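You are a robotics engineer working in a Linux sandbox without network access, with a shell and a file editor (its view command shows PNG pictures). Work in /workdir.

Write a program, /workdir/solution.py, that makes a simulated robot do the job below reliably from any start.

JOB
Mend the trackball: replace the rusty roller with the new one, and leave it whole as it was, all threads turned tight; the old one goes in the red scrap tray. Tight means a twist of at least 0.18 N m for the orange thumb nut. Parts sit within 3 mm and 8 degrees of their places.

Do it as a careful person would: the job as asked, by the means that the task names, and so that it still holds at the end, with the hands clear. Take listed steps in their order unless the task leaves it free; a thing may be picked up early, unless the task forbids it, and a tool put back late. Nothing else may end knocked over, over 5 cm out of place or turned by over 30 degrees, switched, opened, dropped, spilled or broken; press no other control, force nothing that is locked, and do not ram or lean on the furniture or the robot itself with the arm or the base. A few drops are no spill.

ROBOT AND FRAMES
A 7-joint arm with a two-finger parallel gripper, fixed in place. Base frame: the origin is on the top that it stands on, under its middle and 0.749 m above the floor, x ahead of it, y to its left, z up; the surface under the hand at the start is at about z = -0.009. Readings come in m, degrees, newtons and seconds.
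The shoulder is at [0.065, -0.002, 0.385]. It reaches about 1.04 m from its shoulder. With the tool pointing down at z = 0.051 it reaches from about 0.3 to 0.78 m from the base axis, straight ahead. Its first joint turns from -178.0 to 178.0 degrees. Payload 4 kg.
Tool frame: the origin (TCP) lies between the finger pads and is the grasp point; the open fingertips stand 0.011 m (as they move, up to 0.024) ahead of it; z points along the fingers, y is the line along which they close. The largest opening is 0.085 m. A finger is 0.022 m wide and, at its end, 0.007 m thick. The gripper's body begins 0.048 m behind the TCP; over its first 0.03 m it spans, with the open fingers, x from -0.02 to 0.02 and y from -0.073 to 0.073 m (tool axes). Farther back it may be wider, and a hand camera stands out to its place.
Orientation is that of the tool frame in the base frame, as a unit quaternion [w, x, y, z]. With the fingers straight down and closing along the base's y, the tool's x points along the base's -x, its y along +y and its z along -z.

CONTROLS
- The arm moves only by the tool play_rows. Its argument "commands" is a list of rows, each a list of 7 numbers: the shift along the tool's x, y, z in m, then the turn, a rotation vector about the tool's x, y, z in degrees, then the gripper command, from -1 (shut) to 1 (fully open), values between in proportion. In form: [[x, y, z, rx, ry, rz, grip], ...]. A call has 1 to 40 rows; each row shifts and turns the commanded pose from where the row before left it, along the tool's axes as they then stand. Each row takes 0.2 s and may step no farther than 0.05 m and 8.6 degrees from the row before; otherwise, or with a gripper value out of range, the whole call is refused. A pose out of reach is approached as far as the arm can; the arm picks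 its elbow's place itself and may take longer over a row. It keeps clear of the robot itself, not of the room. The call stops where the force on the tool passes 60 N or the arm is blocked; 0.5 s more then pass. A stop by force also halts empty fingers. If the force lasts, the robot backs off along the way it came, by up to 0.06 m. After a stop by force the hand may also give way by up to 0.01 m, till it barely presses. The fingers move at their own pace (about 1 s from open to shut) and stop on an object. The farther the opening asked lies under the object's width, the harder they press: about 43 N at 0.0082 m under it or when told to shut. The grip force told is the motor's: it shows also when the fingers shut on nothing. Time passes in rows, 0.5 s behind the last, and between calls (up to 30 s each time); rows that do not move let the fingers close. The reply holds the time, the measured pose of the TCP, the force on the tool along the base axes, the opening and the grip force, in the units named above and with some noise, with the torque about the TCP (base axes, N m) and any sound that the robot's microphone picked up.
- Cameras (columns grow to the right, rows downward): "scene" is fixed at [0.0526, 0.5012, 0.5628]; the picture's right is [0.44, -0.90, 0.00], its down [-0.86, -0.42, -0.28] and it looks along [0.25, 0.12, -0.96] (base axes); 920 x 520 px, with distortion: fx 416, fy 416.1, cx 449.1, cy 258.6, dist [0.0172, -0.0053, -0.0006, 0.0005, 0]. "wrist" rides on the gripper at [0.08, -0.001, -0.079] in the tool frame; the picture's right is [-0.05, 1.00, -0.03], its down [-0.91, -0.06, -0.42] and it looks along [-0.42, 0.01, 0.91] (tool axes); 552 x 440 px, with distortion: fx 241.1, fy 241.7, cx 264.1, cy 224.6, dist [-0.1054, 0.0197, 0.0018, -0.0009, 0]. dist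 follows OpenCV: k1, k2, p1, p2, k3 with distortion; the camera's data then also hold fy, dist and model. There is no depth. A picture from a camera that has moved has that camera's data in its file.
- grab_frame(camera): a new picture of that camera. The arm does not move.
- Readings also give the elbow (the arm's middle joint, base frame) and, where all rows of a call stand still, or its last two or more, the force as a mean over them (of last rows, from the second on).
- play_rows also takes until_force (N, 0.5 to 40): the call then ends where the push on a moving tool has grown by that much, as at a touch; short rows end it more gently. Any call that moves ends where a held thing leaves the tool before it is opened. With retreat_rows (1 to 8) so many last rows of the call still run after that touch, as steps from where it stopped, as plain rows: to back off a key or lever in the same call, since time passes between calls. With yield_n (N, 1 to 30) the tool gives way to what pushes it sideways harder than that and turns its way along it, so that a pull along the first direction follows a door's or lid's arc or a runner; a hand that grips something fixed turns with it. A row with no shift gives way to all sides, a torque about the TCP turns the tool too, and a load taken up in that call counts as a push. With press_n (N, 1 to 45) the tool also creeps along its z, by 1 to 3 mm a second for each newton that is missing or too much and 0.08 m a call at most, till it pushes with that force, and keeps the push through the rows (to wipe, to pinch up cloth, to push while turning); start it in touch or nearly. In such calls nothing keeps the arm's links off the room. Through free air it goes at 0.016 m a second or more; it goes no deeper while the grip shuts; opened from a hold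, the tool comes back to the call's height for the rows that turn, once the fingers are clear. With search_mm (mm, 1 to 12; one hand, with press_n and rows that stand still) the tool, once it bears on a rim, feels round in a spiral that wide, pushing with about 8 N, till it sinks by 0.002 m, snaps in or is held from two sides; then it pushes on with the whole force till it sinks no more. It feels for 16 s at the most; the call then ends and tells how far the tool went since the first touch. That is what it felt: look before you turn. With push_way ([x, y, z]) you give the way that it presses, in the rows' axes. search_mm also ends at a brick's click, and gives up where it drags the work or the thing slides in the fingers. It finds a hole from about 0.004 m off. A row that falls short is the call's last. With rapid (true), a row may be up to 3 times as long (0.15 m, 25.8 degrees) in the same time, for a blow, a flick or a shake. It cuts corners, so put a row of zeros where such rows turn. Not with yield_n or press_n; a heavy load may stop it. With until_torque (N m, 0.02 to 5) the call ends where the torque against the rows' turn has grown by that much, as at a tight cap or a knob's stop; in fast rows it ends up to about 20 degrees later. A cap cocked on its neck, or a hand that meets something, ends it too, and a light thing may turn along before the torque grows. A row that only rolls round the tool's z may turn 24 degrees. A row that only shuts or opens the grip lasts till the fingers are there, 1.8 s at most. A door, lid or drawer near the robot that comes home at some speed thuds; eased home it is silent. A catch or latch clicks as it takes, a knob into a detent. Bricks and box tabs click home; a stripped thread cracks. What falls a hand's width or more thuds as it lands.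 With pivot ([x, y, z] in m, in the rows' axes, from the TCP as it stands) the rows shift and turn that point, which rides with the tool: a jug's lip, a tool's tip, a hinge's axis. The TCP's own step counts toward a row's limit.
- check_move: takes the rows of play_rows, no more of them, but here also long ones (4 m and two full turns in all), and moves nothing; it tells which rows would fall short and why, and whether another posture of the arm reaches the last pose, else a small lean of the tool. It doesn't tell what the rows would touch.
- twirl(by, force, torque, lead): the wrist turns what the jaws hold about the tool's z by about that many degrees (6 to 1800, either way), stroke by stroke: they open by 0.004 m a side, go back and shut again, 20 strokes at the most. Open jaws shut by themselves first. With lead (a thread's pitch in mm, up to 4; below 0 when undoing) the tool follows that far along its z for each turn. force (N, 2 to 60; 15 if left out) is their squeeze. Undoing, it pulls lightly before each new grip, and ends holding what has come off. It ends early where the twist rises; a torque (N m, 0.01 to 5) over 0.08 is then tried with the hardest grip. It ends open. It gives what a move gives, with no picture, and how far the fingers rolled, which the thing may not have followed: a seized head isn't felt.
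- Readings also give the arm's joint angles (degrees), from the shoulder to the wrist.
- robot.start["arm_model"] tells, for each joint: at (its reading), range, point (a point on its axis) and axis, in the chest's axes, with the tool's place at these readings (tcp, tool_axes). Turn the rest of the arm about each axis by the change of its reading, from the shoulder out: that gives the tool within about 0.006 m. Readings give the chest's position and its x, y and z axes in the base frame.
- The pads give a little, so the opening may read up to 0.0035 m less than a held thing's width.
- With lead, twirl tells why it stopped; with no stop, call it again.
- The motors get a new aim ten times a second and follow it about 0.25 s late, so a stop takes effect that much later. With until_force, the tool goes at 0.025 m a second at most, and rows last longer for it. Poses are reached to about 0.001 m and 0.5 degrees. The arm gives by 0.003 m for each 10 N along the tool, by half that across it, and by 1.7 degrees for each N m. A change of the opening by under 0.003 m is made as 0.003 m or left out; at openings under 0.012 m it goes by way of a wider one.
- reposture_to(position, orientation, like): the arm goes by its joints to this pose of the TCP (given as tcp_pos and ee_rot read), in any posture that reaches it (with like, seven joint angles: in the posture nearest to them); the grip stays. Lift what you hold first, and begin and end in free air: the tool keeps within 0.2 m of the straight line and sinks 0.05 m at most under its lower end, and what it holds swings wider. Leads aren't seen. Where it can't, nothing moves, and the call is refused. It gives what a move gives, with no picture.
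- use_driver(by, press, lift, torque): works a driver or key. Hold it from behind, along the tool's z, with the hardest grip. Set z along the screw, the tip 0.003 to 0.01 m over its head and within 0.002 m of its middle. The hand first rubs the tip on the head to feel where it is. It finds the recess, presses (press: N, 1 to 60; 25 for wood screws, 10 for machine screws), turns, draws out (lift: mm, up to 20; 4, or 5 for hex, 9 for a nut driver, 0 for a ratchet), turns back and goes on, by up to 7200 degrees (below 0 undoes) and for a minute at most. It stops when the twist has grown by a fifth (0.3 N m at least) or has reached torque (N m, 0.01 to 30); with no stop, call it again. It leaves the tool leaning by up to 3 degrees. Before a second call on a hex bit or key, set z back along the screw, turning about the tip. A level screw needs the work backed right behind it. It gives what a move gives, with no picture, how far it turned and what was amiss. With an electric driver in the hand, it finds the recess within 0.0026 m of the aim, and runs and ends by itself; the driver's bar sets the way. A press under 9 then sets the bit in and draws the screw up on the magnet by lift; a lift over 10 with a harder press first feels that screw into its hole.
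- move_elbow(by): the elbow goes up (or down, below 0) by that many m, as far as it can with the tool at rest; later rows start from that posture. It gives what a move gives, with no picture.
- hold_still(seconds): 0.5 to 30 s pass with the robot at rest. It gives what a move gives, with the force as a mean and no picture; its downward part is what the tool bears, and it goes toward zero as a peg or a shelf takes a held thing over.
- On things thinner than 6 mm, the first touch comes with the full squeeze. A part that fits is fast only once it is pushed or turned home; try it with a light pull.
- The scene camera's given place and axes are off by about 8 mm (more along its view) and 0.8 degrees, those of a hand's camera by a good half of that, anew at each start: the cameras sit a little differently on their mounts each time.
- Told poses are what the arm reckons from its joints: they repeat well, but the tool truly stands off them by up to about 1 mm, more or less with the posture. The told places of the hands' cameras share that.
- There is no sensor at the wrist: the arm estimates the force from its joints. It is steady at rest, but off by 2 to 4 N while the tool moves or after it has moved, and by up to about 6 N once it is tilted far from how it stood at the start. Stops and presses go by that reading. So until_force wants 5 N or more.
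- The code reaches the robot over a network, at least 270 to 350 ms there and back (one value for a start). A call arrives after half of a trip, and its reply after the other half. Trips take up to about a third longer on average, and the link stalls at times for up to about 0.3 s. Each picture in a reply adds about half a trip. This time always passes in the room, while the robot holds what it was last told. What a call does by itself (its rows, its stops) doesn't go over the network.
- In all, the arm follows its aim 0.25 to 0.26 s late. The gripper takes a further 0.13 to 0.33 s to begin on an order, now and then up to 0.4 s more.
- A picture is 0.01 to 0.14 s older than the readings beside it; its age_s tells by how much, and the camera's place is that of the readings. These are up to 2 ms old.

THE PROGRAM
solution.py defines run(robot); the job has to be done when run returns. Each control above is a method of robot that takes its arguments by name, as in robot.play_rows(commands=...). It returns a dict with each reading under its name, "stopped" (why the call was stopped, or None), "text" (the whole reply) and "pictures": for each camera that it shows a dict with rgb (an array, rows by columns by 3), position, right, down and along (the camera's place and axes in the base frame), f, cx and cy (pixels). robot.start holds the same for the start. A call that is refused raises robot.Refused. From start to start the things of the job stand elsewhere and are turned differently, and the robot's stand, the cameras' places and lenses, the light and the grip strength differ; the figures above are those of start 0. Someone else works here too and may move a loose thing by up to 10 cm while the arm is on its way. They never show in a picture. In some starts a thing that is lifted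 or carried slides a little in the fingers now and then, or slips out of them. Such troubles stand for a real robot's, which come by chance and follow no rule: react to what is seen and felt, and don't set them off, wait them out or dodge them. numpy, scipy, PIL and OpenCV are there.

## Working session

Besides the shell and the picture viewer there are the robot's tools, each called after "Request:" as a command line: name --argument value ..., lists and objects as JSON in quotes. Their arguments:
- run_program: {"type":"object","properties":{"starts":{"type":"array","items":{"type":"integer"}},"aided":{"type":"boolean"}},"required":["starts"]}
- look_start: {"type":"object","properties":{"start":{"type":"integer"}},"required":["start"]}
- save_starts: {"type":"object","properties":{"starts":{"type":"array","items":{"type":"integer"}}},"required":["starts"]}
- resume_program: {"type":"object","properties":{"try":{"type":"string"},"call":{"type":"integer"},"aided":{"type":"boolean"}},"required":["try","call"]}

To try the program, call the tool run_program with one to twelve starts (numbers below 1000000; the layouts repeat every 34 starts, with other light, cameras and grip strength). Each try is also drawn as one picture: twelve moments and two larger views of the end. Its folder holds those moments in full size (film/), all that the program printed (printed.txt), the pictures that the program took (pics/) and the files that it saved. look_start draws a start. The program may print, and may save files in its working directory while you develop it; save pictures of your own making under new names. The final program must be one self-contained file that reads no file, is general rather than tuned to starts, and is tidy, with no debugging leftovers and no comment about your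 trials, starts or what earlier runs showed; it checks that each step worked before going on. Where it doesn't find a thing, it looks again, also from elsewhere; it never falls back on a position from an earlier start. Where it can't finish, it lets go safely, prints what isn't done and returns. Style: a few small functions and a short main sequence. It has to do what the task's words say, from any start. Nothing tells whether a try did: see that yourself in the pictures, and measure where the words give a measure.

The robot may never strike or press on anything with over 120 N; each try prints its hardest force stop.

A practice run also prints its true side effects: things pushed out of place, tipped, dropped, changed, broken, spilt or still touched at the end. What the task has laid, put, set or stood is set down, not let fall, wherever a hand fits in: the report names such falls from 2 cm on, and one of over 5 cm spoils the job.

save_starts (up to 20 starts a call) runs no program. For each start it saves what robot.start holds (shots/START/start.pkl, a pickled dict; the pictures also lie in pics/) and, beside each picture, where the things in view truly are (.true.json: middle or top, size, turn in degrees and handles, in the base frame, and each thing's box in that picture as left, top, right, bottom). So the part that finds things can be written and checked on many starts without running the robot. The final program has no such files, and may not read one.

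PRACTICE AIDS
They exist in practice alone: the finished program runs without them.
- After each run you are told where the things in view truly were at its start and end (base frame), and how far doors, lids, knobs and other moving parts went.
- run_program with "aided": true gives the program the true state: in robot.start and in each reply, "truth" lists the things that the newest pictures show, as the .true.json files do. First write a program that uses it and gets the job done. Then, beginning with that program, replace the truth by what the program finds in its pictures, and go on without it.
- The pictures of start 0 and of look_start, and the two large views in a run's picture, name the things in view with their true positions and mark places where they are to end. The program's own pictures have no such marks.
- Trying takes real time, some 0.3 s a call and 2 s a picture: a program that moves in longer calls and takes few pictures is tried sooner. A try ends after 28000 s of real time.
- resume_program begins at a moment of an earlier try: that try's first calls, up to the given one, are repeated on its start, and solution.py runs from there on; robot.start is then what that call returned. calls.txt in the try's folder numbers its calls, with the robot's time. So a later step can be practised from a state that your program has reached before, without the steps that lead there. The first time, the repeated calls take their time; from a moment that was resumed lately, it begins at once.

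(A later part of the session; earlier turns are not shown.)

```bash
cd /workdir; ls; wc -l src/*; cat dev/build.sh dev/tail.py; cat src/1_geometry.py src/2_parts.py
```

```text
__pycache__
dev
pics
runs
shots
solution.py
src
start0
   98 src/1_geometry.py
   63 src/2_parts.py
  295 src/3_vision.py
  192 src/4_hand.py
  317 src/5_bench.py
  354 src/6_job.py
 1319 total
#!/bin/bash
cd /workdir
if [ "$1" = final ]; then cat src/[0-9]*.py | grep -v '^ *DBG(' > solution.py; else cat src/[0-9]*.py dev/tail.py > solution.py; fi
python3 -m py_compile solution.py; python3 -m pyflakes solution.py 2>/dev/null; wc -l solution.py


# ---- development logging
import pickle as _pk, time as _tm
_run = run
class _Spy:
    def __init__(s, r): s.r = r; s.start = r.start; s.Refused = r.Refused; s.n = 0; s.log = []; s.f = open("log.txt", "w")
    def __getattr__(s, name):
        def call(**kw):
            import inspect
            who = '<'.join(f.function for f in inspect.stack(0)[1:7] if f.function not in ('follow', 'run', '<module>', 'go', 'stand'))
            o = getattr(s.r, name)(**kw); s.n += 1
            s.log.append((name, kw, {k: ({c: {a: b for a, b in p.items() if a != 'rgb'} for c, p in v.items()} if k == 'pictures' else v) for k, v in o.items()}))
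            opt = {k: v for k, v in kw.items() if k != 'commands'}
            if 'tcp_pos' in o:
                ex = [l[:90] for l in o['text'].split('\n') if not l.startswith(('chest', 'elbow', 'ee_rot', 'joint', 't:', 'tcp', 'wrist', 'mean', 'gr'))]
                print(s.n, 't%.0f' % o['t'], who, len(kw.get('commands', [])), opt or '', np.round(np.multiply(o['tcp_pos'], 1e3), 1).tolist(), 'F', o.get('mean force', o['wrist_force']), 'T', o['wrist_torque'][2], 'w%.1f' % (o['gripper_width'] * 1e3), 'j', [round(x) for x in o['joint angles']], *ex, file=s.f, flush=True)
            else:
                print(s.n, who, opt, file=s.f, flush=True)
            return o
        return call
def run(robot):
    global SPY
    SPY = _Spy(robot); t0 = _tm.time(); c0 = _tm.process_time()
    try: _run(SPY)
    finally:
        _pk.dump((robot.start, SPY.log), open("log.pkl", "wb"))
        print('calls', SPY.n, 'real %.0f' % (_tm.time() - t0), 'cpu %.0f' % (_tm.process_time() - c0))
def DBG(tag, *a):
    a = list(a); extra = ''
    if len(a) > 2 and isinstance(a[1], View):
        th, v, pose = a[:3]; a = [th.name] + a[3:]
        old = a.pop() if np.shape(a[-1]) == (4, 4) else None
        px = v.project(apply(pose, corners_of(th.shape))); c = (px.min(0) + px.max(0)) / 2; half = min(np.ptp(px, axis=0).max() / 2 + 18, 300); z = 150 / half; o = c - half
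        im = np.clip(v.rgb[:, :, ::-1], 0, 255).astype(np.uint8).copy(); im[v.clear == 0] = im[v.clear == 0] * .8 + [0, 25, 0]
        im = cv2.warpAffine(im, np.array([[z, 0, -o[0] * z], [0, z, -o[1] * z]]), (300, 300), flags=cv2.INTER_CUBIC)
        for P, col in ((old, (255, 255, 255)), (pose, (255, 255, 0))):
            if P is not None:
                for _, k in th.shape:
                    for p in v.outline(apply(P, k))[1]: cv2.circle(im, tuple(int(x) for x in np.round((p - o) * z)), 1, col, -1)
        for e in v.edges(th.shape, pose, 2)[0]: cv2.circle(im, tuple(int(x) for x in np.round((e[3:5] - o) * z)), 1, (255, 0, 255), -1)
        cv2.imwrite('d%03d_%s_%s.png' % (SPY.n, tag, th.name.replace(' ', '')), im)
        k = corners_of(NEW_ROLLER if 'roller' in th.name else th.shape); mid = apply(pose, (k.min(0) + k.max(0)) / 2)
        tr = [o for n, _, o in SPY.log if n == 'grab_frame'][-1].get('truth') or []
        tr = [t for t in tr if {'trackball': 'trackball base', 'ball': 'red ball'}.get(th.name, th.name) in t['name'] and 'centre' in t]
        extra = 'at %s y%.0f' % (mid.round(1).tolist(), bearing(pose[:, 0]))
        if tr:
            t = min(tr, key=lambda t: norm(np.multiply(t['centre'], 1e3) - mid))
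            extra += ' err %s dy%.0f tilt%s' % ((mid - np.multiply(t['centre'], 1e3)).round(1).tolist(), wrap(bearing(pose[:, 0]) - t['yaw']), t.get('tilt'))
    print('  #', SPY.n, tag, *a, extra, file=SPY.f, flush=True)
np.set_printoptions(suppress=True, legacy='1.25') if np.__version__ >= '2' else np.set_printoptions(suppress=True)
"""Mend a trackball: open it, swap the rusty roller for the new one, and close it again.

Lengths are in mm and angles in degrees. Poses are 4 x 4 matrices in the robot's base frame.
"""
from dataclasses import dataclass, replace
from itertools import chain, islice, product

import cv2
import numpy as np
from numpy.linalg import inv, norm
from scipy.optimize import least_squares
from scipy.spatial.transform import Rotation


class Trouble(Exception):
    """A step did not work."""


# ---------------------------------------------------------------- geometry

UP = np.array([0.0, 0.0, 1.0])


def frame(shift=(0, 0, 0), turn=(0, 0, 0)):
    pose = np.eye(4)
    pose[:3, :3] = Rotation.from_rotvec(turn, degrees=True).as_matrix()
    pose[:3, 3] = shift
    return pose


def spin(yaw):
    return frame(turn=(0, 0, yaw))


def shifted(pose, by):
    return frame(by) @ pose


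def raised(pose, by):
    return shifted(pose, by * UP)


def turned(pose, turn, pivot):
    return frame(pivot, turn) @ frame(-pivot) @ pose


def apply(pose, points):
    return np.asarray(points) @ pose[:3, :3].T + pose[:3, 3]


def turn_of(pose):
    return Rotation.from_matrix(pose[:3, :3]).as_rotvec(degrees=True)


def turn_between(a, b):
    """The shortest turn that takes direction a to direction b."""
    axis = np.cross(a, b)
    return axis / max(norm(axis), 1e-9) * np.degrees(np.arctan2(norm(axis), np.dot(a, b)))


def bearing(vector):
    return np.degrees(np.arctan2(vector[1], vector[0]))


def wrap(angle):
    return (angle + 180) % 360 - 180


def apart(a, b):
    """The level distance between two poses."""
    return norm(a[:2, 3] - b[:2, 3])


def box(xs, ys, zs):
    return np.array([[x, y, z] for x in xs for y in ys for z in zs], float)


def post(radius, zs, x=0, y=0):
    ring = np.radians(np.arange(0, 360, 10))
    return np.array([[x + radius * np.cos(a), y + radius * np.sin(a), z] for z in zs for a in ring])


def rod(radius, xs):
    return post(radius, xs)[:, [2, 0, 1]]


def sphere(radius):
    levels = np.radians(np.arange(-85, 90, 10))
    return np.vstack([post(radius * np.cos(a), [radius * np.sin(a)]) for a in levels])


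def level_grid(centre, radius, cell):
    """Points of a level square round centre; rows run along y and columns along x."""
    count = int(radius / cell)
    x, y = np.meshgrid(*[np.arange(-count, count + 1) * cell] * 2)
    return np.dstack([x, y, 0 * x]) + centre


# ---------------------------------------------------------------- the things
# A shape is a list of (colour, corners of a convex solid) at nominal size.

NUT = [("orange", post(12.45, (3.8, 15.4))),
       ("not orange", post(5.5, (0, 3.8))),
       ("not bright", post(2.8, [15.4]))]
COVER = [("yellow", box((-73, 73), (-64, 64), (0, 4))),
         ("dark", post(34, (4, 11))),
         ("dark", box((-19.6, 19.6), (50.6, 57.8), (4, 19.6))),
         ("dark", box((-19.6, 19.6), (-57.8, -50.6), (4, 19.6)))]
BALL = [("red", sphere(28.6))]
SENSOR = [("blue", box((-6.9, 6.9), (-8.8, 8.8), (8.4, 33.1))),
          ("blue", box((-16.3, -6.9), (-6.9, 6.9), (25.2, 32.8))),
          ("not blue", box((-4.1, 4.1), (-5.15, 5.15), [33.1]))]
SPINDLE = [("grey", rod(6.5, (-19.5, 19.5))), ("grey", rod(12.7, (25.4, 27.2)))]
NEW_ROLLER = [("grey", rod(7.9, (-12, 12)))] + SPINDLE
RUSTY_ROLLER = [("rust", rod(7.9, (-11, 11)))] + SPINDLE
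BASE = [("dark", box((-79.3, 79.3), (-73.4, 73.4), (2, 14))),
        ("yellow", box((-70.4, 70.4), (-72.2, -64), (13.9, 14)))]
SCRAP_TRAY = [("red", box((-64, 64), (-64, 64), (2, 28)))]
SPARES_TRAY = [("green", box((-75, 75), (-90, 90), (0, 10)))]

# Where the parts sit, in the frame of the trackball's base.
COVER_SEAT = frame((0, 0, 58.2))
NUT_SEATS = [frame((-58, 0, 62.2)), frame((58, 0, 62.2))]
BALL_SEAT = frame((0, 0, 53.6))
ROLLER_SEATS = [frame((0, -29.2, 31.8)), frame((-29.2, 0, 31.8), (0, 0, 90))]
SENSOR_SEATS = [seat @ frame((41.2, 0, -9.8)) for seat in ROLLER_SEATS]

# The ways that a part can lie on a level surface, the proper one first.
NUT_RESTS = [frame(), frame((0, 0, 12.45), (0, 90, 0)), frame((0, 0, 15.4), (180, 0, 0))]
SENSOR_RESTS = [frame(), frame((0, 0, 6.9), (0, 90, 0)), frame((0, 0, 3.5), (0, -63, 0)),
                frame((0, 0, 8.8), (90, 0, 0)), frame((0, 0, 8.8), (-90, 0, 0)),
                frame((0, 0, 33.1), (180, 0, 0))]
ROLLER_RESTS = [frame((0, 0, 9.5), (0, -7, 0))]
BALL_RESTS = [frame((0, 0, 28.6))]


def posed(shape, pose):
    return [(colour, apply(pose, corners)) for colour, corners in shape]


def scaled(shape, scale):
    return [(colour, corners * scale) for colour, corners in shape]


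def corners_of(shape):
    return np.vstack([corners for _, corners in shape])


def rim_of(tray):
    x, y, z = corners_of(tray).max(0)
    walls = box((x - 4, x), (-y, y), (0, z)), box((-x, x), (y - 4, y), (0, z))
    return [(tray[0][0], wall * [side, side, 1]) for wall in walls for side in (-1, 1)]


CLOSED = posed(COVER, COVER_SEAT) + [("red", np.r_[post(24, [69]), post(15, [78])])]
STUD_END = [("not yellow", post(3, (10, 12.8)))]
POSTS = ([("dark", post(6, (14, 58.2), x, y)) for x in (-64, 64) for y in (-54, 54)]
         + [("dark", post(4, (14, 75), x)) for x in (-58, 58)])
STAND = [("dark", box((-120, 122), (-120, 238), (0, 102))), ("grey", post(55, (0, 450), 60))]
```

```bash
cd /workdir; cat src/3_vision.py src/4_hand.py
```

```text
# ---------------------------------------------------------------- seeing

def ramp(value, zero, one):
    return np.clip((value - zero) / (one - zero), 0, 1)


COLOURS = {
    "yellow": lambda r, g, b: ramp(b / g, .8, .25) * ramp(g / r, .48, .6) * ramp(g / r, 1.25, 1.05),
    "orange": lambda r, g, b: ramp(g / r, .8, .5) * ramp(g / r, .22, .34) * ramp(b / g, 1.05, .8),
    "red": lambda r, g, b: ramp(g / r, .65, .28),
    "rust": lambda r, g, b: ramp(g / r, .9, .5) * ramp(g / r, .25, .38),
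    "blue": lambda r, g, b: ramp(b / r, 1.05, 1.8) * ramp(b / g, 1, 1.25),
    "green": lambda r, g, b: ramp(g / r, 1.1, 1.9) * ramp(g / b, 1.15, 1.5),
    "grey": lambda r, g, b: ramp(np.ptp([r, g, b], axis=0), 85, 15),
    "bright": lambda r, g, b: ramp(np.log(r), 2.7, 5.5),
    "dark": lambda r, g, b: ramp(np.maximum(r, g), 150, 40),
}


def tone(rgb, colour):
    """How much each pixel has the named colour, from 0 to 1."""
    if colour.startswith("not "):
        return 1 - tone(rgb, colour[4:])
    return COLOURS[colour](*np.moveaxis(np.maximum(rgb, 0) + 8, -1, 0))


def paint(canvas, points, value):
    hull = cv2.convexHull(np.round(points * 16).astype(np.int32))
    cv2.fillConvexPoly(canvas, hull, value, shift=4)


def camera_pose(picture):
    pose = frame(np.multiply(picture["position"], 1000))
    pose[:3, :3] = np.c_[picture["right"], picture["down"], picture["along"]]
    return pose


class View:
    """A picture with its camera. error is the camera's true pose in its told frame."""

    def __init__(self, picture, error=np.eye(4)):
        self.rgb = cv2.GaussianBlur(np.asarray(picture["rgb"], np.float32), (0, 0), 0.7)
        self.told = camera_pose(picture)
        self.pose = self.told @ error
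        self.focal = np.array([picture["f"], picture.get("fy", picture["f"])])
        self.centre = np.array([picture["cx"], picture["cy"]])
        self.distortion = picture.get("dist", np.zeros(5))
        self.clear = np.zeros(self.rgb.shape[:2], np.float32)
        self.clear[3:-3, 3:-3] = 1

    def hide(self, solids):
        """Disregard the pixels that these solids cover."""
        for corners in solids:
            paint(self.clear, self.project(corners), 0)
        return self

    def slopes(self, points):
        local = apply(inv(self.pose), points)
        return np.clip(local[..., :2] / np.maximum(local[..., 2:], 1), -3, 3)

    def project(self, points):
        x, y = np.moveaxis(self.slopes(points), -1, 0)
        k1, k2, p1, p2, k3 = self.distortion
        r = np.minimum(x * x + y * y, 4)
        bent = [x * k + 2 * p1 * x * y + p2 * (r + 2 * x * x),
                y * k + 2 * p2 * x * y + p1 * (r + 2 * y * y)]
        return np.stack(bent, -1) * self.focal + self.centre

    def sample(self, pixels):
        """The colours at a grid of pixel positions, and which of them are in clear view."""
        pixels = pixels.astype(np.float32)
        return (cv2.remap(self.rgb, pixels, None, cv2.INTER_CUBIC, borderMode=cv2.BORDER_REPLICATE),
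                cv2.remap(self.clear, pixels, None, cv2.INTER_LINEAR) > 0.99)

    def shows(self, points):
        return self.sample(self.project(points)[None])[1][0]

    def outline(self, corners):
        """Points along a solid's outline, with their pixels and outward normals."""
        hull = cv2.convexHull(np.float32(self.slopes(corners) * 1000), returnPoints=False)[:, 0]
        first, second = hull, np.roll(hull, -1)
        pixels = self.project(corners)
        ends = np.r_[0, np.cumsum(norm(pixels[second] - pixels[first], axis=1))]
        count = int(np.clip(ends[-1] / 2.5, 12, 160))
        spots = (np.arange(count) + 0.5) / count * ends[-1]
        side = np.searchsorted(ends, spots) - 1
        share = (spots - ends[side]) / np.diff(ends)[side]
        weights = np.zeros((count, len(corners)))
        weights[np.arange(count), first[side]] = 1 - share
        weights[np.arange(count), second[side]] = share
        points = weights @ corners
        pixels = self.project(points)
        along = self.project(points + 0.01 * (corners[second] - corners[first])[side]) - pixels
        return points, pixels, along[:, ::-1] * [1, -1] / (norm(along, axis=1)[:, None] + 1e-12)

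    def covers(self, corners, pixels):
        """Which of the pixels lie within the picture of a solid."""
        hull = cv2.convexHull(np.float32(self.project(corners)))
        return np.array([cv2.pointPolygonTest(hull, tuple(pixel), True) > 0.2 for pixel in pixels])

    def edges(self, shape, pose, reach):
        """Look up to reach pixels across a shape's outline for where its colours end.

        Gives rows of (point of the shape, pixel found, normal, share of its solid's outline),
        and how many outlines are in view.
        """
        steps = np.arange(-reach - 2, reach + 2.1, 0.5)
        solids, found, in_view = posed(shape, pose), [], 0
        for colour, corners in solids:
            points, pixels, normals = self.outline(corners)
            rgb, clear = self.sample(pixels[:, None] + steps[:, None] * normals[:, None])
            for other_colour, other in solids:
                higher = other[:, 2].mean() > corners[:, 2].mean() + 1
                if other is not corners and (higher or other_colour == colour):
                    clear[self.covers(other, pixels)] = False
            tones = tone(rgb, colour)
            drop = tones[:, :-8] - tones[:, 8:]
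            slope = norm(rgb[:, 5:-3] - rgb[:, 3:-5], axis=2)
            peak = (slope >= np.roll(slope, 1, 1)) & (slope > np.roll(slope, -1, 1))
            peak &= (drop > 0.15) & clear[:, :-8] & clear[:, 8:]
            merit = peak * drop * np.sqrt(slope) * np.exp(-0.5 * (steps[4:-4] / reach) ** 2)
            row, best = np.arange(len(pixels)), merit[:, 1:-1].argmax(1) + 1
            before, top, after = (slope[row, best + k] for k in (-1, 0, 1))
            offset = steps[best + 4] + (after - before) / np.maximum(2 * top - before - after, 1e-6) / 4
            shares = np.ones(len(row)) / len(row)
            rows = np.c_[apply(inv(pose), points), pixels + offset[:, None] * normals, normals, shares]
            found.append(rows[merit[row, best] > 0])
            in_view += clear[:, len(steps) // 2].mean()
        return np.vstack(found), in_view

    def misses(self, edges, pose):
        """By how many pixels the shape at pose misses the edges found."""
        return ((self.project(apply(pose, edges[:, :3])) - edges[:, 3:5]) * edges[:, 5:7]).sum(1)

    def support(self, shape, pose):
        """The share of a shape's outline that the picture bears out."""
        edges, in_view = self.edges(shape, pose, 2)
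        return edges[abs(self.misses(edges, pose)) < 1.3, 7].sum() / max(in_view, 0.3 * len(shape))


LEVEL = (8, 8, 0, 0, 0, 8)


def residuals(views, edges, pose, reach):
    """The misses in all views, with the far ones played down."""
    misses = np.concatenate([view.misses(found, pose) for view, found in zip(views, edges)])
    return reach / 2 * np.arctan(misses * 2 / reach)


def fit(views, shape, guess, spread=LEVEL, reaches=(10, 6, 3, 2), axes=None):
    """Move a shape onto its edges. spread: how far it may shift along and turn about the axes."""
    axes = frame(guess[:3, 3]) if axes is None else axes

    def pose_at(x):
        return axes @ frame(*np.reshape(x * spread, (2, 3))) @ inv(axes) @ guess

    x = np.zeros(6)
    for reach in reaches:
        edges = [view.edges(shape, pose_at(x), reach)[0] for view in views]
        x = least_squares(lambda x: np.r_[residuals(views, edges, pose_at(x), reach), x], x).x
    return pose_at(x)


def calibrate(views, shape, guess, scale, error):
    """Fit a level shape's pose and scale together with the error of the hand's camera."""
    spread = np.array([20, 20, 8, 0.1, 6, 6, 12, 0.6, 0.6, 0.6])

    def unpack(x):
        x = x * spread
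        camera = error @ frame(x[4:7], x[7:])
        for view in views:
            view.pose = view.told @ camera
        return guess @ frame((x[0], x[1], 0), (0, 0, x[2])), scale + x[3], camera

    def sized(x):
        pose, size, _ = unpack(x)
        return pose @ np.diag([size, size, size, 1])

    x = np.zeros(10)
    for reach in (16, 12, 8, 4, 2, 2):
        pose = sized(x)
        edges = [view.edges(shape, pose, reach)[0] for view in views]
        x = least_squares(lambda x: np.r_[residuals(views, edges, sized(x), reach), x], x).x
    return unpack(x)


def search(view, shape, poses, radius):
    """Slide a shape over the level from each of the poses; gives (contrast, pose), best first."""
    corners = corners_of(shape)
    middle = (corners.min(0) + corners.max(0)) / 2
    size = norm(corners - middle, axis=1).max()
    cell = max(size / 24, radius / 200)
    centre = np.mean([apply(pose, middle) for pose in poses], axis=0)
    grid = level_grid(centre, radius + 2 * size, cell)
    rgb, clear = view.sample(view.project(grid))
    colours = sorted({colour for colour, _ in shape if not colour.startswith("not ")})
    tones = [tone(rgb, colour) * clear for colour in colours]
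    eye, half = view.pose[:3, 3], int(2 * size / cell)

    def slide(pose):
        here = apply(pose, middle)
        labels = np.zeros((2 * half + 1,) * 2, np.uint8)
        for colour, points in sorted(posed(shape, pose), key=lambda solid: solid[1][:, 2].mean()):
            cast = eye + (points - eye) * (centre[2] - eye[2]) / (points[:, 2:] - eye[2])
            label = colours.index(colour) + 1 if colour in colours else 99
            paint(labels, (cast - here)[:, :2] / cell + half, label)
        around = cv2.dilate(labels, np.ones((9, 9), np.uint8)) > 0
        contrast = 1
        for label, seen in enumerate(tones, 1):
            inside, outside = labels == label, around & (labels != label)
            kernel = inside / max(inside.sum(), 1) - outside / max(outside.sum(), 1)
            contrast *= cv2.matchTemplate(seen, np.float32(kernel), cv2.TM_CCORR).clip(0)
        row, column = np.unravel_index(contrast.argmax(), contrast.shape)
        shift = (grid[row + half, column + half] - here) * [1, 1, 0]
        return contrast.max() ** (1 / len(tones)), shifted(pose, shift)

    return sorted((slide(slide(pose)[1]) for pose in poses), key=lambda found: -found[0])


def locate(view, shape, poses, radius, tries=5):
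    """The pose near one of poses that the picture bears out best, and how well."""
    guesses = []
    for contrast, pose in search(view, shape, poses, radius):
        if contrast > 0.2 and all(apart(pose, g) > 15 or norm(turn_of(inv(g) @ pose)) > 40 for g in guesses):
            guesses.append(pose)
    fits = [fit([view], shape, guess) for guess in poses[:1] + guesses[:tries]]
    best = max(fits, key=lambda pose: view.support(shape, pose))
    stands_out = any(apart(best, guess) < 20 for guess in guesses)
    return best, view.support(shape, best) * (1 if stands_out else 0.65)


def all_yaws(pose, period=360):
    yaws = sorted(range(-period // 2, period // 2, 15), key=abs) or [0]
    return [turned(pose, (0, 0, yaw), pose[:3, 3]) for yaw in yaws]


class Chart:
    """A top view of the table round the trackball that tells where there is room."""
    CELL = 4

    def __init__(self, views, footprint):
        self.centre = footprint.mean(0)
        self.grid = level_grid(self.centre, 440, self.CELL)
        self.distance = norm(self.grid - self.centre, axis=2)
        bare, trays, paper = np.zeros((3, *self.distance.shape), bool)
        for view in views:
            rgb, clear = view.sample(view.project(self.grid))
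            shades = np.log(np.maximum(rgb, 0) + 8)
            wood = np.median(shades[clear & (abs(self.distance - 140) < 20)], axis=0)
            r, g, b = np.moveaxis(shades - wood, -1, 0)
            bare |= clear & (norm([(r - g) / 0.1, (g - b) / 0.22, g / 0.6], axis=0) < 1)
            trays |= clear & (tone(rgb, "red") + tone(rgb, "green") > 0.6)
            paper |= clear & (b - r > 0.15) & (g > -0.1)
        self.bare = self.solid(bare, 5)
        self.leaflet = self.grid[self.largest(self.solid(paper & ~self.bare, 11))]
        row = np.r_[footprint, self.grid[self.solid(trays, 9)]]
        # The floor may look like the table, so only what lies between the things counts as table.
        self.on_table = self.depth(self.cover(np.r_[row, self.leaflet]))
        self.off_row = self.depth(~self.cover(row))

    @staticmethod
    def solid(mask, size):
        return cv2.medianBlur(np.uint8(mask), size) > 0

    def largest(self, mask):
        labels = cv2.connectedComponents(np.uint8(self.depth(~mask) < 30))[1]
        return mask & (labels == np.bincount(labels[mask], minlength=1).argmax())

    def depth(self, mask):
        return cv2.distanceTransform(np.uint8(mask), cv2.DIST_L2, 5) * self.CELL

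    def cover(self, points):
        mask = np.zeros(self.distance.shape, np.uint8)
        paint(mask, (points - self.grid[0, 0])[:, :2] / self.CELL, 1)
        return mask > 0

    def spot_for(self, shape, taken):
        """A pose for a shape on bare table, in easy reach and clear of the footprints taken."""
        free = self.bare & ~np.any([self.cover(points) for points in taken], axis=0)
        room = self.depth(free) - self.depth(~free)
        reach = norm((self.grid - SHOULDER)[..., :2], axis=2)
        toll = 0.3 * np.maximum(abs(reach - 500) - 140, 0) + 0.01 * self.distance + 0.1 * self.off_row
        toll += 2 * np.maximum(20 + corners_of(shape)[:, 0].max() / 3 - self.on_table, 0)
        toll += 1000 * (self.on_table == 0)
        spots = []
        for pose in all_yaws(frame(self.centre), 180):
            outline = self.cover(apply(pose, corners_of(shape)))[80:-80, 80:-80]
            merit = np.minimum(cv2.erode(room, np.uint8(outline)), 45) - toll
            best = np.unravel_index(merit.argmax(), merit.shape)
            spots.append((merit[best], shifted(pose, self.grid[best] - self.centre)))
        DBG('spot_for', round(max(spot[0] for spot in spots)))
        return max(spots, key=lambda spot: spot[0])[1]


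# ---------------------------------------------------------------- the hand

SHOULDER = np.array([60.0, 0.0, 385.0])
WRIST = (0, 0, -309.5)
REACH = (260, 718)
WIDE = 85
SURVEY_HEIGHT = 330


def upright(position, yaw):
    """A tool pose with the fingers straight down."""
    return frame(position, (0, 0, yaw)) @ frame(turn=(180, 0, 0))


def azimuth(pose):
    return bearing(pose[:3, 3] - SHOULDER)


def roll_of(tool):
    """The wrist's turn from its middle, where the hand's camera is on the side away from the arm."""
    return wrap(bearing(tool[:3, 0]) - azimuth(tool))


def in_reach(tool):
    wrist = apply(tool, WRIST) - SHOULDER
    return norm(wrist[:2]) > REACH[0] and norm(wrist) < REACH[1]


def lean_of(tool):
    return norm(turn_between(tool[:3, 2], -UP))


def over(pose, roll=0, offset=(0, 0, 0)):
    """An upright tool pose at a place, with the wrist turned by roll."""
    return upright(pose[:3, 3], azimuth(pose) + roll) @ frame(offset)


def leaning(tool):
    """A pose leant toward or away from the arm by as little as brings it into reach."""
    axis = spin(azimuth(tool))[:3, 1]
    for angle in sorted(range(-45, 46), key=abs):
        pose = turned(tool, angle * axis, tool[:3, 3])
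        if in_reach(pose):
            return pose
    raise Trouble("a place is out of reach")


def fingertip(width):
    """How far the fingertips stand ahead of the TCP."""
    return np.sqrt(57.15 ** 2 - (width / 2 - 5.4) ** 2) - 33


def fingers(width):
    """Solids that enclose the fingers, in the tool frame."""
    tip, face = fingertip(width), width / 2
    pad = np.r_[box((-12, 12), (face, face + 9), [tip]), box((-12, 12), (face, face + 16), [tip - 38])]
    links = np.r_[box((-19, 19), (face + 5, face + 33), [tip - 39]), box((-20, 20), (4, 72), [-55])]
    return [solid * [1, side, 1] for solid in (pad, links) for side in (-1, 1)]


def hand_points(width):
    """Points all through the fingers, the gripper, the wrist and the camera, in the tool frame."""
    solids = fingers(width) + [box((-38, 38), (-50, 50), (-150, -75)),
                               box((-60, 60), (-60, 60), (-380, -150)),
                               box((55, 110), (-28, 28), (-150, -62))]
    u = np.linspace((1, 0), (0, 1), 7)
    return np.vstack([np.kron(np.kron(u, u), u) @ corners for corners in solids])


def line(start, end, step=40):
    shift, turn = end[:3, 3] - start[:3, 3], turn_of(end @ inv(start))
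    count = int(max(norm(shift) / step, norm(turn) / 8)) + 1
    return [shifted(turned(start, turn * share, start[:3, 3]), shift * share)
            for share in np.arange(1, count + 1) / count]


class Hand:
    """The robot's controls, in terms of tool poses."""

    def __init__(self, robot):
        self.robot = robot
        self.opening = WIDE
        self.camera_error = np.eye(4)
        self.cruise = 155
        self.heard = ""
        self.read(robot.start)

    def read(self, reply):
        self.reply = reply
        self.pose = frame(np.multiply(reply["tcp_pos"], 1000))
        self.pose[:3, :3] = Rotation.from_quat(np.roll(reply["ee_rot"], -1)).as_matrix()
        self.width = reply["gripper_width"] * 1000
        self.force = np.array(reply.get("mean force", reply["wrist_force"]))
        self.twist = reply["wrist_torque"][2]
        self.heard += "".join(text for text in reply["text"].splitlines() if "heard" in text)
        last_joint = reply["joint angles"][6]
        self.roll = last_joint + wrap(roll_of(self.pose) - last_joint)

    def rows(self, poses):
        steps = [inv(a) @ b for a, b in zip([self.pose] + poses, poses)]
        grip = 2 * self.opening / WIDE - 1
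        return np.round([[*step[:3, 3] / 1000, *turn_of(step), grip] for step in steps], 6).tolist()

    def play(self, rows, **options):
        """Gives the reason if the robot stopped early."""
        for first in range(0, len(rows), 40):
            self.read(self.robot.play_rows(commands=rows[first:first + 40], **options))
            if self.reply["stopped"]:
                break
        return self.reply["stopped"]

    def follow(self, poses, **options):
        return self.play(self.rows(poses), **options)

    def go(self, poses):
        """Go through poses in free air and come to rest."""
        stop = self.follow(poses + poses[-1:])
        if stop:
            raise Trouble(f"a move ended early ({stop})")

    def settle(self, goal, within=0.35):
        for _ in range(4):
            self.go(line(self.pose, goal))
            if apart(self.pose, goal) < within:
                break

    def above(self, tool, height=None):
        return raised(tool, (height or self.cruise) - tool[2, 3])

    def rise(self):
        if self.pose[2, 3] < self.cruise - 3:
            self.go(line(self.pose, self.above(self.pose)))

    def travel(self, tool, height=None):
        """Go to a pose high over tool, rolling the way round that the wrist allows."""
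        goal = leaning(self.above(tool, height))
        top = max(goal[2, 3], self.pose[2, 3])
        start, end = leaning(self.above(self.pose, top)), leaning(self.above(goal, top))
        roll = self.roll - roll_of(goal)
        count = abs(roll) / 8 + len(line(start, end @ spin(-roll)))
        level = line(start, end @ spin(-roll), (apart(start, end) + 1e-9) / count)
        level = [pose @ spin(roll * (i + 1) / len(level)) for i, pose in enumerate(level)]
        self.go(line(self.pose, start) + level + line(end, goal))

    def feel(self, goal, force=7, step=2):
        """Move slowly toward goal. True if the tool met something on the way."""
        if self.follow(line(self.pose, goal, step), until_force=force):
            return True
        short = self.pose[2, 3] - goal[2, 3]
        if abs(short) > 2:
            self.spring(short)
        return abs(short) > 2

    def stand(self, rows=3, **options):
        return self.follow([self.pose] * rows, **options)

    def set_fingers(self, opening):
        if opening != self.opening:
            self.opening = opening
            self.stand(1)

    def spring(self, by):
        """Shift the arm's aim up or down. While the fingers hold something fixed, the arm flexes."""
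        self.follow([raised(self.pose, by)])

    def tug(self, by, **options):
        """Pull up. True if what the fingers hold came along freely."""
        goal = raised(self.pose, by)
        self.follow([goal] * 3, **options)
        return goal[2, 3] - self.pose[2, 3] < 1.8

    def rolling(self, roll, step=23):
        """The poses on the way to a turn of the wrist."""
        count = int(abs(self.roll - roll) / step) + 1
        return [self.pose @ spin((self.roll - roll) * (i + 1) / count) for i in range(count)]

    def regrip(self, roll, opening):
        """Let go, turn the wrist and grip again."""
        self.opening = opening
        rows = self.rows([self.pose] + self.rolling(roll))
        self.opening = 0
        if self.play(rows + self.rows([self.pose])):
            raise Trouble("the wrist could not turn")

    def look(self):
        picture = self.robot.grab_frame(camera="wrist")["pictures"]["wrist"]
        return View(picture, self.camera_error).hide(apply(self.pose, s) for s in fingers(self.width))

    def overview(self):
        return View(self.robot.grab_frame(camera="scene")["pictures"]["scene"])
```

```bash
cd /workdir; cat src/5_bench.py
```

```text
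# ---------------------------------------------------------------- finding, taking and putting

STILL = [frame()]
EITHER_WAY = [spin(0), spin(180)]
ANY_YAW = [spin(yaw) for yaw in range(0, 360, 15)]
ANY_SIDE_UP = [frame(turn=(angle, 0, 0)) for angle in range(-30, 31, 10)]


@dataclass(eq=False)
class Thing:
    name: str
    shape: list
    period: int                 # the turn after which it looks the same
    rests: list = None          # the ways it can lie
    width: float = 0            # between the fingers
    grips: list = None          # poses of the fingertips, in its own frame
    top: tuple = None           # where to feel how high it stands
    loosen: callable = None     # what frees it from its seat
    pose: np.ndarray = None     # where it was last seen or put
    seat: np.ndarray = None     # its place, in the frame of the trackball's base
    spot: np.ndarray = None     # where it waits on the table
    seated: bool = False
    astray: bool = False        # it has fallen, or wasn't where it was expected

    @property
    def opening(self):
        return self.width + 13

    @property
    def kind(self):
        return self.name.split()[-1]

    def hull(self, pose, margin=1.0):
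        corners = corners_of(self.shape)
        return apply(pose, (corners - corners.mean(0)) * margin + corners.mean(0))

    def guesses(self, pose):
        return all_yaws(pose, self.period if abs(pose[2, 2]) > 0.9 else 360)


def grips_at(point, depth, turns):
    """Grips that close along y on a point of a part, for each of its like turns."""
    return [turn @ upright(point, yaw) @ frame(turn=(0, pitch, 0)) @ frame((0, 0, depth))
            for turn in turns for yaw in (0, 180) for pitch in range(-24, 25, 4)]


def at_fingertips(grip, width):
    return grip @ frame((0, 0, -fingertip(width)))


class Bench:
    """What is known of the things on the table, and the ways to find and move them."""

    def __init__(self, hand):
        self.hand = hand
        self.table, self.scale = -5.0, 1.0
        self.base = Thing("trackball", CLOSED, 180)
        self.scrap_tray = Thing("scrap tray", SCRAP_TRAY, 90)
        self.spares_tray = Thing("spares tray", SPARES_TRAY, 180)
        self.fixtures = list(STAND)
        self.parts = []
        self.held = self.grasp = None

    def sized(self, pose):
        return shifted(pose, pose[:3, 3] * (self.scale - 1))

    def below(self, pose, height=0):
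        return frame((*pose[:2, 3], self.table + height))

    def add_part(self, model, seat=None):
        part = replace(model, shape=scaled(model.shape, self.scale), width=model.width * self.scale,
                       rests=[self.sized(rest) for rest in model.rests],
                       grips=[self.sized(grip) for grip in model.grips])
        if seat is not None:
            part.seat, part.seated = self.sized(seat), True
            part.pose = self.base.pose @ part.seat
        self.parts.append(part)
        return part

    def note(self, thing, pose):
        for part in self.parts:
            if part.seated and thing is self.base:
                part.pose = pose @ part.seat
                if apart(pose, thing.pose) > 20:
                    part.spot = None
        thing.pose, thing.astray = pose, False

    # Finding

    def all(self, kind):
        return [part for part in self.parts if part.kind == kind]

    def twins(self, thing):
        return [part for part in self.all(thing.kind) if part is not thing]

    def look_for(self, thing):
        """A picture in which what the hand holds, and what could be taken for thing, is hidden."""
        hidden = [twin.hull(twin.pose, 1.2) for twin in self.twins(thing)]
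        if self.held:
            hidden.append(self.held.hull(self.hand.pose @ self.grasp))
        return self.hand.look().hide(hidden)

    def wide_views(self, thing, near):
        """Pictures from high up, first over near and then from either side of it."""
        reach = np.clip(apart(near, frame(SHOULDER)), 400, 560)
        for turn, roll in ((0, 90), (0, -90), (0, 0), (25, 90), (-25, -90)):
            place = frame(SHOULDER, (0, 0, azimuth(near) + turn)) @ frame((reach, 0, 0))
            self.hand.travel(over(place, roll, (-40, 0, 0)), SURVEY_HEIGHT)
            yield self.look_for(thing)

    def seek(self, thing, shape, views):
        """Find a large thing and its size roughly, anywhere in reach."""
        anywhere = thing.guesses(self.below(frame(SHOULDER)))
        for view in chain(views, self.wide_views(thing, self.hand.pose)):
            contrast, guess = search(view, shape, anywhere, 900)[0]
            if contrast > 0.3 and view.shows(apply(guess, corners_of(shape))).mean() > 0.7:
                shapes = [scaled(shape, size) for size in np.arange(0.88, 1.11, 0.025)]
                fits = [(sized, fit([view], sized, guess)) for sized in shapes]
                thing.shape, thing.pose = max(fits, key=lambda found: view.support(*found))
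                DBG('seek', thing, view, thing.pose, round(float(contrast), 2), round(view.support(thing.shape, thing.pose), 2), round(corners_of(thing.shape)[:, 0].max() * 2))
                return
        raise Trouble(f"the {thing.name} is nowhere to be seen")

    def accept(self, thing, pose, support):
        """Note a thing's measured pose if the pictures bear it out."""
        sure = support > (0.5 if thing in self.parts else 0.4)
        if sure and all(apart(pose, twin.pose) > 12 for twin in self.twins(thing)):
            self.note(thing, pose)
            return True
        return False

    def spot(self, thing, view, radius=130):
        """Measure a thing in a picture, at or near its last place. True if it is there."""
        pose, support = locate(view, thing.shape, thing.guesses(thing.pose), radius)
        DBG('spot', thing, view, pose, round(float(support), 2))
        return self.accept(thing, pose, support)

    def inspect(self, part, place):
        """See from two sides whether a part lies near a place, on whichever face and however high."""
        views, found = [], []
        for roll in (75, -75):
            self.hand.travel(over(place, roll, (-15, 0, 0)))
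            views.append(self.look_for(part))
        for view, rest, height in product(views, part.rests, (0, 14, 30, 46, 62)):
            guess = locate(view, part.shape, part.guesses(self.below(place, height) @ rest), 70, 2)[0]
            for spread, doubt in ((3, 3, 6, 0, 0, 5), 0), ((3, 3, 6, 10, 10, 5), 0.1):
                pose = fit(views, part.shape, guess, spread)
                support = np.mean([seen.support(part.shape, pose) for seen in views])
                found.append((support - doubt - 0.1 * (rest is part.rests[0]), support, pose))
        _, support, pose = max(found, key=lambda candidate: candidate[0])
        DBG('inspect', part, views[1], pose, [round(v.support(part.shape, pose), 2) for v in views], 'up', pose[2, :3].round(2))
        return self.accept(part, pose, support - 0.1)

    def hunt(self, part):
        """Find a part that has gone astray: pick likely places from high up and inspect them."""
        ruled_out = [corners for _, corners in self.fixtures]
        near = self.below(part.pose)
        for view in self.wide_views(part, near):
            for radius in (150, 400):
                view.hide(ruled_out)
                found = [locate(view, part.shape, part.guesses(near @ rest), radius) for rest in part.rests]
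                pose, support = max(found, key=lambda candidate: candidate[1])
                DBG('hunt', part, view, pose, round(float(support), 2))
                if support > 0.3 and 170 < apart(pose, frame(SHOULDER)) < 850:
                    if self.inspect(part, pose):
                        return True
                    ruled_out.append(part.hull(pose))
        return False

    def find(self, thing, vantage):
        """Measure a thing from over the tool pose that vantage() gives for where it is."""
        views = self.wide_views(thing, thing.pose)
        for _ in range(6):
            if thing.astray and not (self.hunt(thing) if thing in self.parts else
                                     any(self.spot(thing, view, 300) for view in views)):
                break
            before = thing.pose
            self.hand.travel(vantage())
            view = self.look_for(thing)
            thing.astray = not self.spot(thing, view)
            if not thing.astray and apart(thing.pose, before) < 15:
                return view
        raise Trouble(f"the {thing.name} is nowhere to be seen")

    # Planning

    def plan_spots(self, parts, views):
        """Choose places on the table for these parts to wait at."""
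        footprint = apply(self.base.pose, corners_of(BASE) * self.scale * [1, 1, 0])
        chart = Chart(views, footprint)
        if len(chart.leaflet):
            self.fixtures = STAND + [("grey", np.r_[chart.leaflet, chart.leaflet + 120 * UP])]
        for part in parts:
            taken = [other.hull(other.spot) for other in self.parts if other.spot is not None]
            part.spot = chart.spot_for(part.shape, taken + [footprint])

    def skyline(self, centre, without):
        """Maps of how high things stand round centre, with wider and wider margins."""
        solids = self.fixtures + posed(scaled(BASE + POSTS, self.scale), self.base.pose)
        solids += posed(rim_of(self.scrap_tray.shape), self.scrap_tray.pose)
        for part in self.parts:
            if part is not without:
                solids += posed(part.shape, part.pose)
        heights = np.full((801, 801), self.table - 3, np.float32)
        for _, corners in sorted(solids, key=lambda solid: solid[1][:, 2].max()):
            paint(heights, (corners - centre)[:, :2] + 400, corners[:, 2].max())
        return [cv2.dilate(heights, cv2.getStructuringElement(cv2.MORPH_ELLIPSE, (size, size)))
                for size in (1, 7, 15)]

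    def bothers(self, part, tools):
        """How far tool poses at a part are from being upright, roomy and easy on the wrist."""
        centre = tools[0][:3, 3]
        maps, points = self.skyline(centre, part), hand_points(part.opening)

        def bother(tool):
            if not in_reach(tool) or lean_of(tool) > 70:
                return np.inf
            where = apply(tool, points)
            column, row = np.clip((where - centre)[:, :2] + 400.5, 0, 800).astype(int).T
            hits = [(heights[row, column] > where[:, 2]).sum() for heights in maps]
            return np.dot(np.power(hits, 0.2), (60, 20, 4)) + lean_of(tool) + (roll_of(tool) / 90) ** 2

        return np.array([bother(tool) for tool in tools])

    def handiest(self, part, tools):
        bothers = self.bothers(part, tools)
        if np.isinf(bothers.min()):
            raise Trouble(f"the {part.name} is out of reach")
        DBG('handiest', part.name, round(bothers.min()), 'lean', round(lean_of(tools[bothers.argmin()])), 'roll', round(roll_of(tools[bothers.argmin()])))
        return tools[bothers.argmin()]

    def grip_for(self, part):
        return self.handiest(part, [at_fingertips(part.pose @ grip, part.width) for grip in part.grips])

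    def tool_for(self, goals):
        """The handiest tool pose that puts the held part at one of the goals."""
        return self.handiest(self.held, [goal @ inv(self.grasp) for goal in goals])

    # Handling

    def reach_for(self, part):
        """Bring the open hand over a part, wherever it now is."""
        self.hand.rise()
        self.hand.set_fingers(max(part.opening, 60))
        self.find(self.base if part.seated else part, lambda: self.grip_for(part))

    def take(self, part, tool):
        """Close the fingers on a part."""
        hand = self.hand
        hand.opening = part.opening
        hand.travel(tool)
        top = apply(inv(tool), part.hull(part.pose))[:, 2].min()
        part.astray = not part.seated
        hand.settle(tool @ frame((0, 0, top - fingertip(part.width) - 6)), 0.7)
        hand.feel(tool, 12, 5)
        if hand.pose[2, 3] - tool[2, 3] > 3:
            raise Trouble(f"something is in the way at the {part.name}")
        hand.set_fingers(0)
        if abs(hand.width - part.width) > 2.5:
            hand.set_fingers(part.opening)
            raise Trouble(f"the fingers missed the {part.name}")
        self.held, part.astray = part, False
        self.grasp = frame((inv(hand.pose) @ tool)[:3, 3] * [1, 0, 1]) @ inv(tool) @ part.pose

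    def check_grasp(self):
        """See whether the part is still in the fingers, and whether it has slid there."""
        hand, part = self.hand, self.held
        if hand.width < part.width - 4:
            raise Trouble(f"the {part.name} slipped in the fingers")
        view, shape = hand.look(), posed(part.shape, self.grasp)
        play = (2, 0.5, 2, 2, 3, 1) if np.ptp(corners_of(part.shape)) > 100 else (0, 0, 1, 0, 0, 0)
        poses = [fit([view], shape, raised(hand.pose, by), play, (5, 2), hand.pose)
                 for by in range(-9, 7, 3)]
        pose = max(poses, key=lambda pose: view.support(shape, pose))
        DBG('grasp', part, view, pose @ self.grasp, (inv(hand.pose) @ pose)[:3, 3].round(1), turn_of(inv(hand.pose) @ pose).round(1), round(view.support(shape, hand.pose), 2), round(view.support(shape, pose), 2), hand.pose @ self.grasp)
        if view.support(shape, pose) > view.support(shape, hand.pose) + 0.25:
            self.grasp = inv(hand.pose) @ pose @ self.grasp

    def lower(self, tool, depth, force=7, within=0.7):
        """Feel down the last depth to a tool pose. Gives by how much the tool stopped short."""
        self.hand.settle(raised(tool, depth), within)
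        self.hand.feel(raised(tool, -9), force)
        DBG('lower', self.held.name, (self.hand.pose - tool)[:3, 3].round(1))
        return self.hand.pose[2, 3] - tool[2, 3]

    def release(self):
        hand, part, self.held = self.hand, self.held, None
        part.pose = hand.pose @ self.grasp
        hand.set_fingers(max(hand.width + 13, part.opening))
        hand.go(line(hand.pose, hand.pose @ frame((0, 0, -25)), 15))

    def set_down(self, goals):
        part, goal = self.held, self.tool_for(goals) @ self.grasp
        self.hand.travel(goal @ inv(self.grasp))
        self.check_grasp()
        if self.lower(goal @ inv(self.grasp), 32, within=2) > 9:
            part.spot = None
            raise Trouble(f"something lies where the {part.name} was to be set down")
        self.release()
        part.pose = goal

    def spot_of(self, part):
        """Where a part can wait. The ball waits in the cover's hole, where it can't roll away."""
        if part.kind == "ball":
            cover, = self.all("cover")
            self.find(cover, lambda: over(cover.pose, 0, (-70, 0, 0)))
            return cover.pose
        if part.spot is None:
            self.plan_spots([part], islice(self.wide_views(part, self.base.pose), 2))
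        return part.spot

    def park(self):
        part = self.held
        spot = self.spot_of(part)
        turns = EITHER_WAY if part.kind == "cover" else ANY_YAW
        self.set_down([spot @ turn @ part.rests[0] for turn in turns])
```

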